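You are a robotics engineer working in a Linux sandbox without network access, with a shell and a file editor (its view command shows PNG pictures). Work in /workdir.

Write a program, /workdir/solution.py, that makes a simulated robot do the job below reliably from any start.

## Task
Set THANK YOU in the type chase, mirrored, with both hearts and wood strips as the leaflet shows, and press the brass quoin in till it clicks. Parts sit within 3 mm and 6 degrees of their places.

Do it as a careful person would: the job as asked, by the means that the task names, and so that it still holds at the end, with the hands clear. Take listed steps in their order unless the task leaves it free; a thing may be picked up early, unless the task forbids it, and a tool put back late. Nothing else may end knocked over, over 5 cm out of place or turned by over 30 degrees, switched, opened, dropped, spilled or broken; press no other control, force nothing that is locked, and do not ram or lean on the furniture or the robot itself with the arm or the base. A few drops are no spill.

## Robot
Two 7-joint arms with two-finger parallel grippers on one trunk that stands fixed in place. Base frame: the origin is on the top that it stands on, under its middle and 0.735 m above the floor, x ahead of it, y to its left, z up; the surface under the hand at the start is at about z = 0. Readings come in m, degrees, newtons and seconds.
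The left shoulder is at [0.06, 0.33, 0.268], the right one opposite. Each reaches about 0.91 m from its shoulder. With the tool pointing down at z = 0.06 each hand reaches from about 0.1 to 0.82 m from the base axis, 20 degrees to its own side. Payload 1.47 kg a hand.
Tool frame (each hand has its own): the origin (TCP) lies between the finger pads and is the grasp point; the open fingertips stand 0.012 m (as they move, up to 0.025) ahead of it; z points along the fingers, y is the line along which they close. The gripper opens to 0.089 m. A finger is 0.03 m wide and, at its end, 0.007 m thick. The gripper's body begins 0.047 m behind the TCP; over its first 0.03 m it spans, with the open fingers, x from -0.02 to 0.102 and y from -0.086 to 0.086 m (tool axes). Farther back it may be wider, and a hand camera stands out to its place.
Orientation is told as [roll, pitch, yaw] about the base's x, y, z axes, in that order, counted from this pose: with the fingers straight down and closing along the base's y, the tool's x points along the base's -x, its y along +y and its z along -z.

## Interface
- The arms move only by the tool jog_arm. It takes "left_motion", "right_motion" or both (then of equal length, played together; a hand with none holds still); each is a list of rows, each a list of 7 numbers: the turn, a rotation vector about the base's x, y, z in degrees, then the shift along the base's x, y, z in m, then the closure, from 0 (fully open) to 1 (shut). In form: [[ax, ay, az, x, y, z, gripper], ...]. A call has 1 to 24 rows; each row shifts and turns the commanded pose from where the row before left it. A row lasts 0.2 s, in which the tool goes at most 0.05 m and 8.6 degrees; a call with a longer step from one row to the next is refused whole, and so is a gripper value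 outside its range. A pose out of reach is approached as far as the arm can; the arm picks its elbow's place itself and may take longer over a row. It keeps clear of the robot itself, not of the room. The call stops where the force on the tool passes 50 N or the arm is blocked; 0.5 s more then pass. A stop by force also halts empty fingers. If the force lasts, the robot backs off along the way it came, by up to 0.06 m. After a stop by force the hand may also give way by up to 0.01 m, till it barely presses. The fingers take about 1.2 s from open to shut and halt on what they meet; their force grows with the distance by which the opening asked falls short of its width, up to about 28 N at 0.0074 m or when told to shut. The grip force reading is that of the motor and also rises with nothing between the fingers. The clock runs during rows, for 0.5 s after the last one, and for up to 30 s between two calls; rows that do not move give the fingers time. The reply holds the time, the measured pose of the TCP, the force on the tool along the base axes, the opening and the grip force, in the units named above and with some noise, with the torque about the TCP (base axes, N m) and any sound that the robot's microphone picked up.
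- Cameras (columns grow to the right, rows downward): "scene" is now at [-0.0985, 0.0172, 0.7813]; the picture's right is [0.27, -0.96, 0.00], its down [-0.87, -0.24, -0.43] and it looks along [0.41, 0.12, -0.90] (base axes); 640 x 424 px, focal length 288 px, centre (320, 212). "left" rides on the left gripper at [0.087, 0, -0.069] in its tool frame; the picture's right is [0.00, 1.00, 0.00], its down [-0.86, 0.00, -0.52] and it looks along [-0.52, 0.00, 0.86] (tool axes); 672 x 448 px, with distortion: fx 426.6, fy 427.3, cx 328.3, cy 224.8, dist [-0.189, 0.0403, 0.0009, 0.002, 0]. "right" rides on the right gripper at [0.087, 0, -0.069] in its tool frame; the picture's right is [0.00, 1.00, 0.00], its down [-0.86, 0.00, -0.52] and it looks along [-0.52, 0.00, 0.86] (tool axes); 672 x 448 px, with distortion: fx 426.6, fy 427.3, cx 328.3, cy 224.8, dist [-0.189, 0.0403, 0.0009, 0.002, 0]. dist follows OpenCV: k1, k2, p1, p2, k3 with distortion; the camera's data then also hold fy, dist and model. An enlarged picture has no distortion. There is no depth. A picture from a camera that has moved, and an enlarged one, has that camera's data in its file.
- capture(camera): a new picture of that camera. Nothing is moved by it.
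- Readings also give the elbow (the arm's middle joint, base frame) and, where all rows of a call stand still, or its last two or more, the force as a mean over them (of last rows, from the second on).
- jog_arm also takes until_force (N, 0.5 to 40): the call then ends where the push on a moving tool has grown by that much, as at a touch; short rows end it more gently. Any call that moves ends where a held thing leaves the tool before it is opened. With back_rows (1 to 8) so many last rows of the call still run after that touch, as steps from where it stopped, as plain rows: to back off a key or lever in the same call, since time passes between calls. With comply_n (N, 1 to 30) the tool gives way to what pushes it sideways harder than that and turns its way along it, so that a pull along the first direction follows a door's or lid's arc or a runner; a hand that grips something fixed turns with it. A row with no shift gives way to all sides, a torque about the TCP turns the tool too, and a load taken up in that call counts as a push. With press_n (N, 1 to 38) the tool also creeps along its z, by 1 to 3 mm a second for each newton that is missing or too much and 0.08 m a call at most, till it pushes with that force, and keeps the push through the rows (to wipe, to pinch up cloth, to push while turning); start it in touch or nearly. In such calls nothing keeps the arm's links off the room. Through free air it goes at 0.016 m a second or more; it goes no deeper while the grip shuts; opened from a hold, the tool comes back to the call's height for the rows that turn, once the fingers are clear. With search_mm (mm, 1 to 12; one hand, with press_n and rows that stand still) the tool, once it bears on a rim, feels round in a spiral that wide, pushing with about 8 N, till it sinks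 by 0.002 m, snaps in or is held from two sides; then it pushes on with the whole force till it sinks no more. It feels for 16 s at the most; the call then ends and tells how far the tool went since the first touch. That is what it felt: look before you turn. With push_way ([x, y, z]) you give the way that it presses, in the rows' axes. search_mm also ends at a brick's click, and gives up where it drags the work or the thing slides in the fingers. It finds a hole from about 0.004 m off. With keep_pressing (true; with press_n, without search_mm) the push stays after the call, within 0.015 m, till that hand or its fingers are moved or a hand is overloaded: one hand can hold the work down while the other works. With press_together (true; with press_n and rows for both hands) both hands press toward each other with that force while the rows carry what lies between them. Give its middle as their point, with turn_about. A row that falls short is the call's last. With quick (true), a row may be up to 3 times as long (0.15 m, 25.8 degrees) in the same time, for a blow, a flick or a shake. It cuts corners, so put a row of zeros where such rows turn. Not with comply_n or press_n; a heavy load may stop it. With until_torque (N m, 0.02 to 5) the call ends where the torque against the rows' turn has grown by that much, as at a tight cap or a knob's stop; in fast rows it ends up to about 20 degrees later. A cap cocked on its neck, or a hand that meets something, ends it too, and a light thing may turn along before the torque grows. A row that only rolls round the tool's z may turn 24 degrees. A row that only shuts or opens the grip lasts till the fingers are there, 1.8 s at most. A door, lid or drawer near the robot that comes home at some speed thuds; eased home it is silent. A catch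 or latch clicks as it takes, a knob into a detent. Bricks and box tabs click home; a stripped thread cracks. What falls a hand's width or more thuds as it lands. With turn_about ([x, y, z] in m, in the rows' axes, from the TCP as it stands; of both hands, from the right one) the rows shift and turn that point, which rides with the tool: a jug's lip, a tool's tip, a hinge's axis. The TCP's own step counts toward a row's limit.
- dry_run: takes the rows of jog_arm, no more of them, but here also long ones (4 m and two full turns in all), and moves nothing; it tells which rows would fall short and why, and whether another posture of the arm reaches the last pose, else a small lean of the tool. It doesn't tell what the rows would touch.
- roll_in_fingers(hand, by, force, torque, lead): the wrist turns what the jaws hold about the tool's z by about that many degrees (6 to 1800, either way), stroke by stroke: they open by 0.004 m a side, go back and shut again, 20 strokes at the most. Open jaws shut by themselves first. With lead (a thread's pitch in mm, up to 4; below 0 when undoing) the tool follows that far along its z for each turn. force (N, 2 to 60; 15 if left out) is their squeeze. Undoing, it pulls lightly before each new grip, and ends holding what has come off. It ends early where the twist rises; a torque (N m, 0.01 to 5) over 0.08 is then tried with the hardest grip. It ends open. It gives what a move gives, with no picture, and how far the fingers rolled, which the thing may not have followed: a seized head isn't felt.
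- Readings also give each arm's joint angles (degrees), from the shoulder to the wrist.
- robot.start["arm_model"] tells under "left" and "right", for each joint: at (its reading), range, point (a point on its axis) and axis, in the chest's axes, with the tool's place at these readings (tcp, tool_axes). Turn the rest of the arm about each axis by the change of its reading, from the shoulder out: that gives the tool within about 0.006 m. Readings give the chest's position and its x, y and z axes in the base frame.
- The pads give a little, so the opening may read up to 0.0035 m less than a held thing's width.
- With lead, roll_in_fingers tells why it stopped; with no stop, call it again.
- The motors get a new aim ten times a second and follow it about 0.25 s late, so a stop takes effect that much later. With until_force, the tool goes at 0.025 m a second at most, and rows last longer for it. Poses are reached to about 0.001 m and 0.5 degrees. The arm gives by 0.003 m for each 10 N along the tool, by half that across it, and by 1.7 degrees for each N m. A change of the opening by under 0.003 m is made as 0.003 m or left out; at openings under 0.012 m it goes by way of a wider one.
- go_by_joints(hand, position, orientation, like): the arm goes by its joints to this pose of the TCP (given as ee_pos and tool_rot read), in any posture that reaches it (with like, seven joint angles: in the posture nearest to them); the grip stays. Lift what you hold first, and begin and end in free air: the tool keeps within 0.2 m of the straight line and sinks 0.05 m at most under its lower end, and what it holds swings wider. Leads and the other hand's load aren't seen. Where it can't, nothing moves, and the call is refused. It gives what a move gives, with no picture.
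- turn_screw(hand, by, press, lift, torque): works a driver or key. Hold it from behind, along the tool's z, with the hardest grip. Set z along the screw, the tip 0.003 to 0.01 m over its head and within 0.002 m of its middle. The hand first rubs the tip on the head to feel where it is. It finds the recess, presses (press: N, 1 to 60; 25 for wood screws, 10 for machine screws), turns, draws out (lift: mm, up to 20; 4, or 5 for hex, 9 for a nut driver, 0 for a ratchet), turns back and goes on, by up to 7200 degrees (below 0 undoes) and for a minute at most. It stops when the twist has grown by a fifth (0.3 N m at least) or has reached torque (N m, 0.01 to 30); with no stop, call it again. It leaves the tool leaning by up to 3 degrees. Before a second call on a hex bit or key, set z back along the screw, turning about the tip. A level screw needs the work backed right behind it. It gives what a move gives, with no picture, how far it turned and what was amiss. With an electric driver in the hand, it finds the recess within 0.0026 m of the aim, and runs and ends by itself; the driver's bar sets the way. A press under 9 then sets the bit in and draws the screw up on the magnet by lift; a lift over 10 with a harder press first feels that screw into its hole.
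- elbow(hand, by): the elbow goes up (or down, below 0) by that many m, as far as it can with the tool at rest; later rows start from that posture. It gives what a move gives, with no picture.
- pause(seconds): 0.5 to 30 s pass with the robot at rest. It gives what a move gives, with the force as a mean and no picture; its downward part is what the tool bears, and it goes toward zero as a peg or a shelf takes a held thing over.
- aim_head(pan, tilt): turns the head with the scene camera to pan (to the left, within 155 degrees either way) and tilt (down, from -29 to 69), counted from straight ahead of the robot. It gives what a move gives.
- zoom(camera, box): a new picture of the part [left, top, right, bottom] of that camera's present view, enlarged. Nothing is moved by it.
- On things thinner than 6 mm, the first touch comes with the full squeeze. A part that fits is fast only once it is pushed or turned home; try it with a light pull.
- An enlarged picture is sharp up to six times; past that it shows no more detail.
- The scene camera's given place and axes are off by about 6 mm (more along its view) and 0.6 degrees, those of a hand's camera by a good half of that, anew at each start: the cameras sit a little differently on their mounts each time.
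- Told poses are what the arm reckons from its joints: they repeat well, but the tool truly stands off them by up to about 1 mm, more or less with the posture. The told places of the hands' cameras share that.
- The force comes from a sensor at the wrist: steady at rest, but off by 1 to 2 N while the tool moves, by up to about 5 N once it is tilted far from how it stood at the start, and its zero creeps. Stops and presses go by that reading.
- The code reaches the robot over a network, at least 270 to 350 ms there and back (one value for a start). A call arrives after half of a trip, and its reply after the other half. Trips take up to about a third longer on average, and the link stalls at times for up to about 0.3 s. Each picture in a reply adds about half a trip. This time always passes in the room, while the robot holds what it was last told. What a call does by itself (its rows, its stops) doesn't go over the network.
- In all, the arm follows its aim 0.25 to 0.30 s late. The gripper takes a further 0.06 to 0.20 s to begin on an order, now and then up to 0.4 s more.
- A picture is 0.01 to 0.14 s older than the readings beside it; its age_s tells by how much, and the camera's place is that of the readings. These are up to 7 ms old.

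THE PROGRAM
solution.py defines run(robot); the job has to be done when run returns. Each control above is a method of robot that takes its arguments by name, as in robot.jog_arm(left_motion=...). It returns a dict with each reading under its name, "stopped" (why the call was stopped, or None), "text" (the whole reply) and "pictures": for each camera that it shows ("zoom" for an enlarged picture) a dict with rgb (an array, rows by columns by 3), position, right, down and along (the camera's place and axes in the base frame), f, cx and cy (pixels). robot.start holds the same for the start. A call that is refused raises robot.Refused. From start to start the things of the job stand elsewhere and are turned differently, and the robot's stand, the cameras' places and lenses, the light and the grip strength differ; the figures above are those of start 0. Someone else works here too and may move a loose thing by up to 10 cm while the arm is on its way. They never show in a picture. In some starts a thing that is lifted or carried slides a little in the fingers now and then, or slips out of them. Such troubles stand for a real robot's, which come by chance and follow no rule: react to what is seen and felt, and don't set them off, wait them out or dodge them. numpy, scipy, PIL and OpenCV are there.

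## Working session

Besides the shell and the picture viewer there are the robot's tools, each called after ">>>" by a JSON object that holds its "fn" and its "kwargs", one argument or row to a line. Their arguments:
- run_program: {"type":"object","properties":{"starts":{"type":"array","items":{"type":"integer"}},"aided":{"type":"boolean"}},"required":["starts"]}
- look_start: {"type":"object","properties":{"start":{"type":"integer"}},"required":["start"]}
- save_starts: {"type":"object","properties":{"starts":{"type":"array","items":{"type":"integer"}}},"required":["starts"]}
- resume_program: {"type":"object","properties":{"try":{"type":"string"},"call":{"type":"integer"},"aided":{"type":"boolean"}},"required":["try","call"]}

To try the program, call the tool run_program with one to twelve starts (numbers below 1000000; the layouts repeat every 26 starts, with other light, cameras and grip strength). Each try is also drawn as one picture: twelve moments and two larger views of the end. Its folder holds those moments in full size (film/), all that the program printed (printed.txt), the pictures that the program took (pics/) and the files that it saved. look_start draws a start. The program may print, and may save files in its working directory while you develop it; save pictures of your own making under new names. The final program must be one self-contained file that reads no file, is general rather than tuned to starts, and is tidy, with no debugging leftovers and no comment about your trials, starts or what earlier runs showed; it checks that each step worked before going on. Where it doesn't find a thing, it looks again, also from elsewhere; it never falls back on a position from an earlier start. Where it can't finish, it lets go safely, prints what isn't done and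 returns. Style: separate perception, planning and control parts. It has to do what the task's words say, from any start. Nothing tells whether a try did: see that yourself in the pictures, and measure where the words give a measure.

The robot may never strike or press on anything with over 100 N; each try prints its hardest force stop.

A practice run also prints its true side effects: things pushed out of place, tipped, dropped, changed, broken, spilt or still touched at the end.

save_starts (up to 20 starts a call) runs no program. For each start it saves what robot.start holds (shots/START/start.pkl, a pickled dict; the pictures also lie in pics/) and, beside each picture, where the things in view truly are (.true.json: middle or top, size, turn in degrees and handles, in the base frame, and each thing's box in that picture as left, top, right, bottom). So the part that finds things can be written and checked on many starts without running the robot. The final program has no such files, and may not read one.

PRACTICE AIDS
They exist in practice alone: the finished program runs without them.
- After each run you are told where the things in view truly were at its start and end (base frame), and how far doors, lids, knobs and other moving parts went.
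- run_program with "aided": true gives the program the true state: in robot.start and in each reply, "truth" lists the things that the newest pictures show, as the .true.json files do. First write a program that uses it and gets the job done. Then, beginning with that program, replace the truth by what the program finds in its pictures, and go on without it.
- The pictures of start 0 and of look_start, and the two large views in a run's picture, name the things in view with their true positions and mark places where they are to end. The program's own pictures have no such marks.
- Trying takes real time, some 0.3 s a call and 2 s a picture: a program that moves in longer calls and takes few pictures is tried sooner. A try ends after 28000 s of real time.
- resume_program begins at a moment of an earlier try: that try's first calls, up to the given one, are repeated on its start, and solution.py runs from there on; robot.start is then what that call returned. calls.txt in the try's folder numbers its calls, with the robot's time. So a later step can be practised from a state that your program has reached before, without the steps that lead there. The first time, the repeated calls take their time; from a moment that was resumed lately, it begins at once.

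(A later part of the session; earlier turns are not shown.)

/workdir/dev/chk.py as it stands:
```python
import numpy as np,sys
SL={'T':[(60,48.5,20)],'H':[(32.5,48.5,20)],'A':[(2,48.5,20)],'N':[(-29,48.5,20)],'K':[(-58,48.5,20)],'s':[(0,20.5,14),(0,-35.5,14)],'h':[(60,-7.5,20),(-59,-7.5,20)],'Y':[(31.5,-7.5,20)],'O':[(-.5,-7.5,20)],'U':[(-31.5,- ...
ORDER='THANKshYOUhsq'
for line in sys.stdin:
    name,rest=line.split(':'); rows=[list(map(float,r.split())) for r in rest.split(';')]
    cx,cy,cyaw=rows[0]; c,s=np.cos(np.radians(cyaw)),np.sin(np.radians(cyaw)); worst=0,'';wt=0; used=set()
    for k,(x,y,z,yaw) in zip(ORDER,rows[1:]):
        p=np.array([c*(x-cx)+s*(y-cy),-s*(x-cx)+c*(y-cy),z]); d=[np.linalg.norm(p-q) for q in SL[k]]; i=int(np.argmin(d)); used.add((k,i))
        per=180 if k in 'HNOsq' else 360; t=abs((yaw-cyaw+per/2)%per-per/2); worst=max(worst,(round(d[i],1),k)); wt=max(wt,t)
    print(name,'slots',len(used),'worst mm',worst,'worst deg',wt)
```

```bash
cd /workdir/dev && python3 chk.py <<'EOF'
2215:304 95 -86;358 39 20 -86;355 66 20 94;353 96 20 -86;351 127 20 -86;349 156 20 -86;325 97 14 94;293 153 20 -86;300 63 20 -86;297 95 20 -86;295 126 20 -86;302 35 20 -86;269 93 14 94;248 91 17 -86
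2512:289 -200 -95;332 -264 20 -95;334 -237 20 85;337 -206 20 -95;340 -176 20 -95;342 -146 20 -95;309 -202 14 85;276 -259 20 -95;278 -231 20 -95;281 -199 20 85;284 -168 20 -95;287 -140 20 -95;253 -196 14 -95;233 -195 17 85
2539:314 142 -93;360 80 20 -93;361 107 20 -93;362 138 20 -93;364 169 20 -93;365 198 20 -93;279 143 14 87;304 82 20 -93;305 111 20 -93;307 143 20 -93;308 174 20 -93;309 201 20 -93;335 141 14 -93;258 145 18 -93
2566:313 93 -91;361 33 20 -91;361 60 20 -91;361 91 20 -91;362 121 20 89;362 150 20 -91;333 94 14 89;305 33 20 -91;305 62 20 -91;305 94 20 -91;306 125 20 -91;306 152 20 -91;277 95 14 -91;256 94 17 89
2593:311 171 -82;367 118 20 -82;364 145 20 -82;360 175 20 -82;355 206 20 98;352 235 20 -82;276 166 14 -82;312 110 20 -82;308 138 20 -82;303 170 20 -82;299 201 20 -82;296 228 20 -82;331 173 14 98;255 163 17 98
2620:276 148 -135;268 71 20 -135;287 91 20 -135;308 112 20 -135;330 134 20 -135;351 155 20 -135;291 134 14 45;312 195 20 -135;248 131 20 -135;271 154 20 -135;293 176 20 -135;228 111 20 -135;250 173 14 45;236 188 17 -135
2701:334 -116 -88;384 -174 20 -88;383 -147 20 -88;382 -117 20 -88;381 -86 20 -88;380 -57 20 -88;298 -118 14 92;328 -176 20 -88;327 -148 20 -88;326 -116 20 -88;325 -85 20 -88;324 -57 20 -88;354 -115 14 -88;277 -118 17 -88
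2755:257 -281 -84;312 -336 20 -84;309 -309 20 96;306 -278 20 -84;303 -247 20 96;300 -219 20 -84;278 -279 14 96;256 -341 20 -84;253 -313 20 -84;250 -281 20 96;247 -251 20 -84;244 -223 20 -84;222 -286 14 -84;201 -287 17 96
2485:305 194 -92;351 132 20 -92;352 160 20 -92;353 190 20 -92;354 221 20 88;356 250 20 -92;325 194 14 88;300 253 20 -92;296 163 20 -92;297 195 20 88;299 226 20 -92;295 135 20 -92;269 196 14 88;248 197 17 -92
2431:319 138 -92;366 76 20 -92;367 103 20 -92;368 134 20 -92;369 164 20 88;370 193 20 -92;340 138 14 88;310 78 20 -92;311 106 20 -92;312 138 20 88;313 169 20 -92;314 196 20 -92;284 138 14 -92;263 140 17 -92
EOF
cd ..
cmp solution.py runs/035_start2539/solution.py && echo same_file; cp solution.py dev/solution_run035.py
tail -26 runs/035_start2539/calls.txt | tr '\n' ';'; echo
python3 - <<'EOF'
import cv2,glob,numpy as np
ims=[]
for s in (2215,2512,2539,2566,2593,2620,2701,2755,2485,2431):
    f=sorted(glob.glob(f'/workdir/runs/035_start{s}/pics/*.png'))[-1]; im=cv2.resize(cv2.imread(f),(400,267),interpolation=cv2.INTER_AREA)
    cv2.putText(im,str(s),(5,22),0,0.7,(0,255,255),2); ims.append(im)
ims+=[ims[0]*0]*2
cv2.imwrite('/workdir/pics/a.png',np.vstack([np.hstack(ims[i:i+4]) for i in range(0,12,4)]))
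EOF
grep -h "heard\|press [0-9]" runs/030_start{9,11,12}/log.txt | cut -c1-120
```

```text
2215 slots 13 worst mm (np.float64(1.5), 'T') worst deg 0
2512 slots 13 worst mm (np.float64(1.1), 's') worst deg 0
2539 slots 13 worst mm (np.float64(1.0), 's') worst deg 0
2566 slots 13 worst mm (np.float64(1.5), 's') worst deg 0
2593 slots 13 worst mm (np.float64(1.1), 'K') worst deg 0
2620 slots 13 worst mm (np.float64(0.9), 's') worst deg 0
2701 slots 13 worst mm (np.float64(1.0), 'q') worst deg 0
2755 slots 13 worst mm (np.float64(1.3), 's') worst deg 0
2485 slots 13 worst mm (np.float64(1.5), 'q') worst deg 0
2431 slots 13 worst mm (np.float64(1.4), 'N') worst deg 0
same_file
467 1017.8 s jog_arm;468 1021.3 s jog_arm;469 1022.6 s jog_arm;470 1024.1 s jog_arm;471 1024.5 s capture;472 1027.8 s jog_arm;473 1030.7 s go_by_joints;474 1031.0 s capture;475 1033.0 s jog_arm;476 1036.0 s jog_arm;477 1037.8 s jog_arm;478 1039.6 s jog_arm;479 1041.2 s jog_arm;480 1042.9 s jog_arm;481 1044.8 s jog_arm;482 1046.5 s jog_arm;483 1048.3 s jog_arm;484 1050.3 s jog_arm;485 1051.6 s jog_arm;486 1052.0 s capture;487 1054.4 s go_by_joints;488 1056.2 s go_by_joints;489 1058.2 s go_by_joints;490 1060.1 s go_by_joints;491 1062.7 s go_by_joints;492 1064.6 s go_by_joints;
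   ! 437 jog_arm heard: snap
   press 438 [-0.3 -56.5 58.4] [0.3, -0.1, -0.2] True
   ! 476 jog_arm heard: snap
   press 477 [-1.2 -55.0 57.6] [-0.4, -0.4, -0.3] True
   ! 484 jog_arm heard: snap
   press 485 [-1.1 -56.0 57.7] [-0.6, -0.5, -0.5] True
```

View /workdir/pics/a.png

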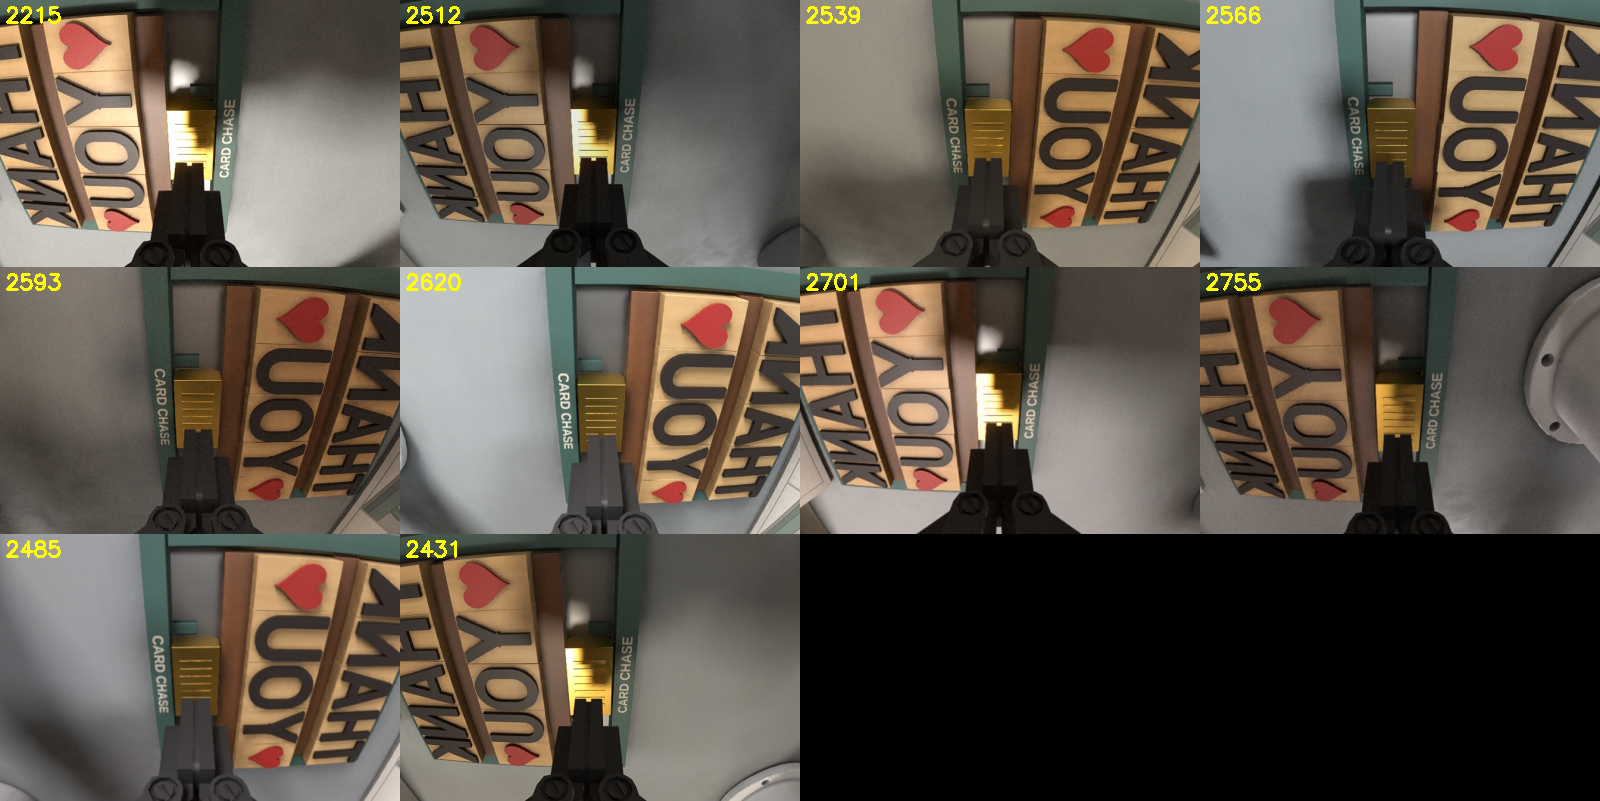

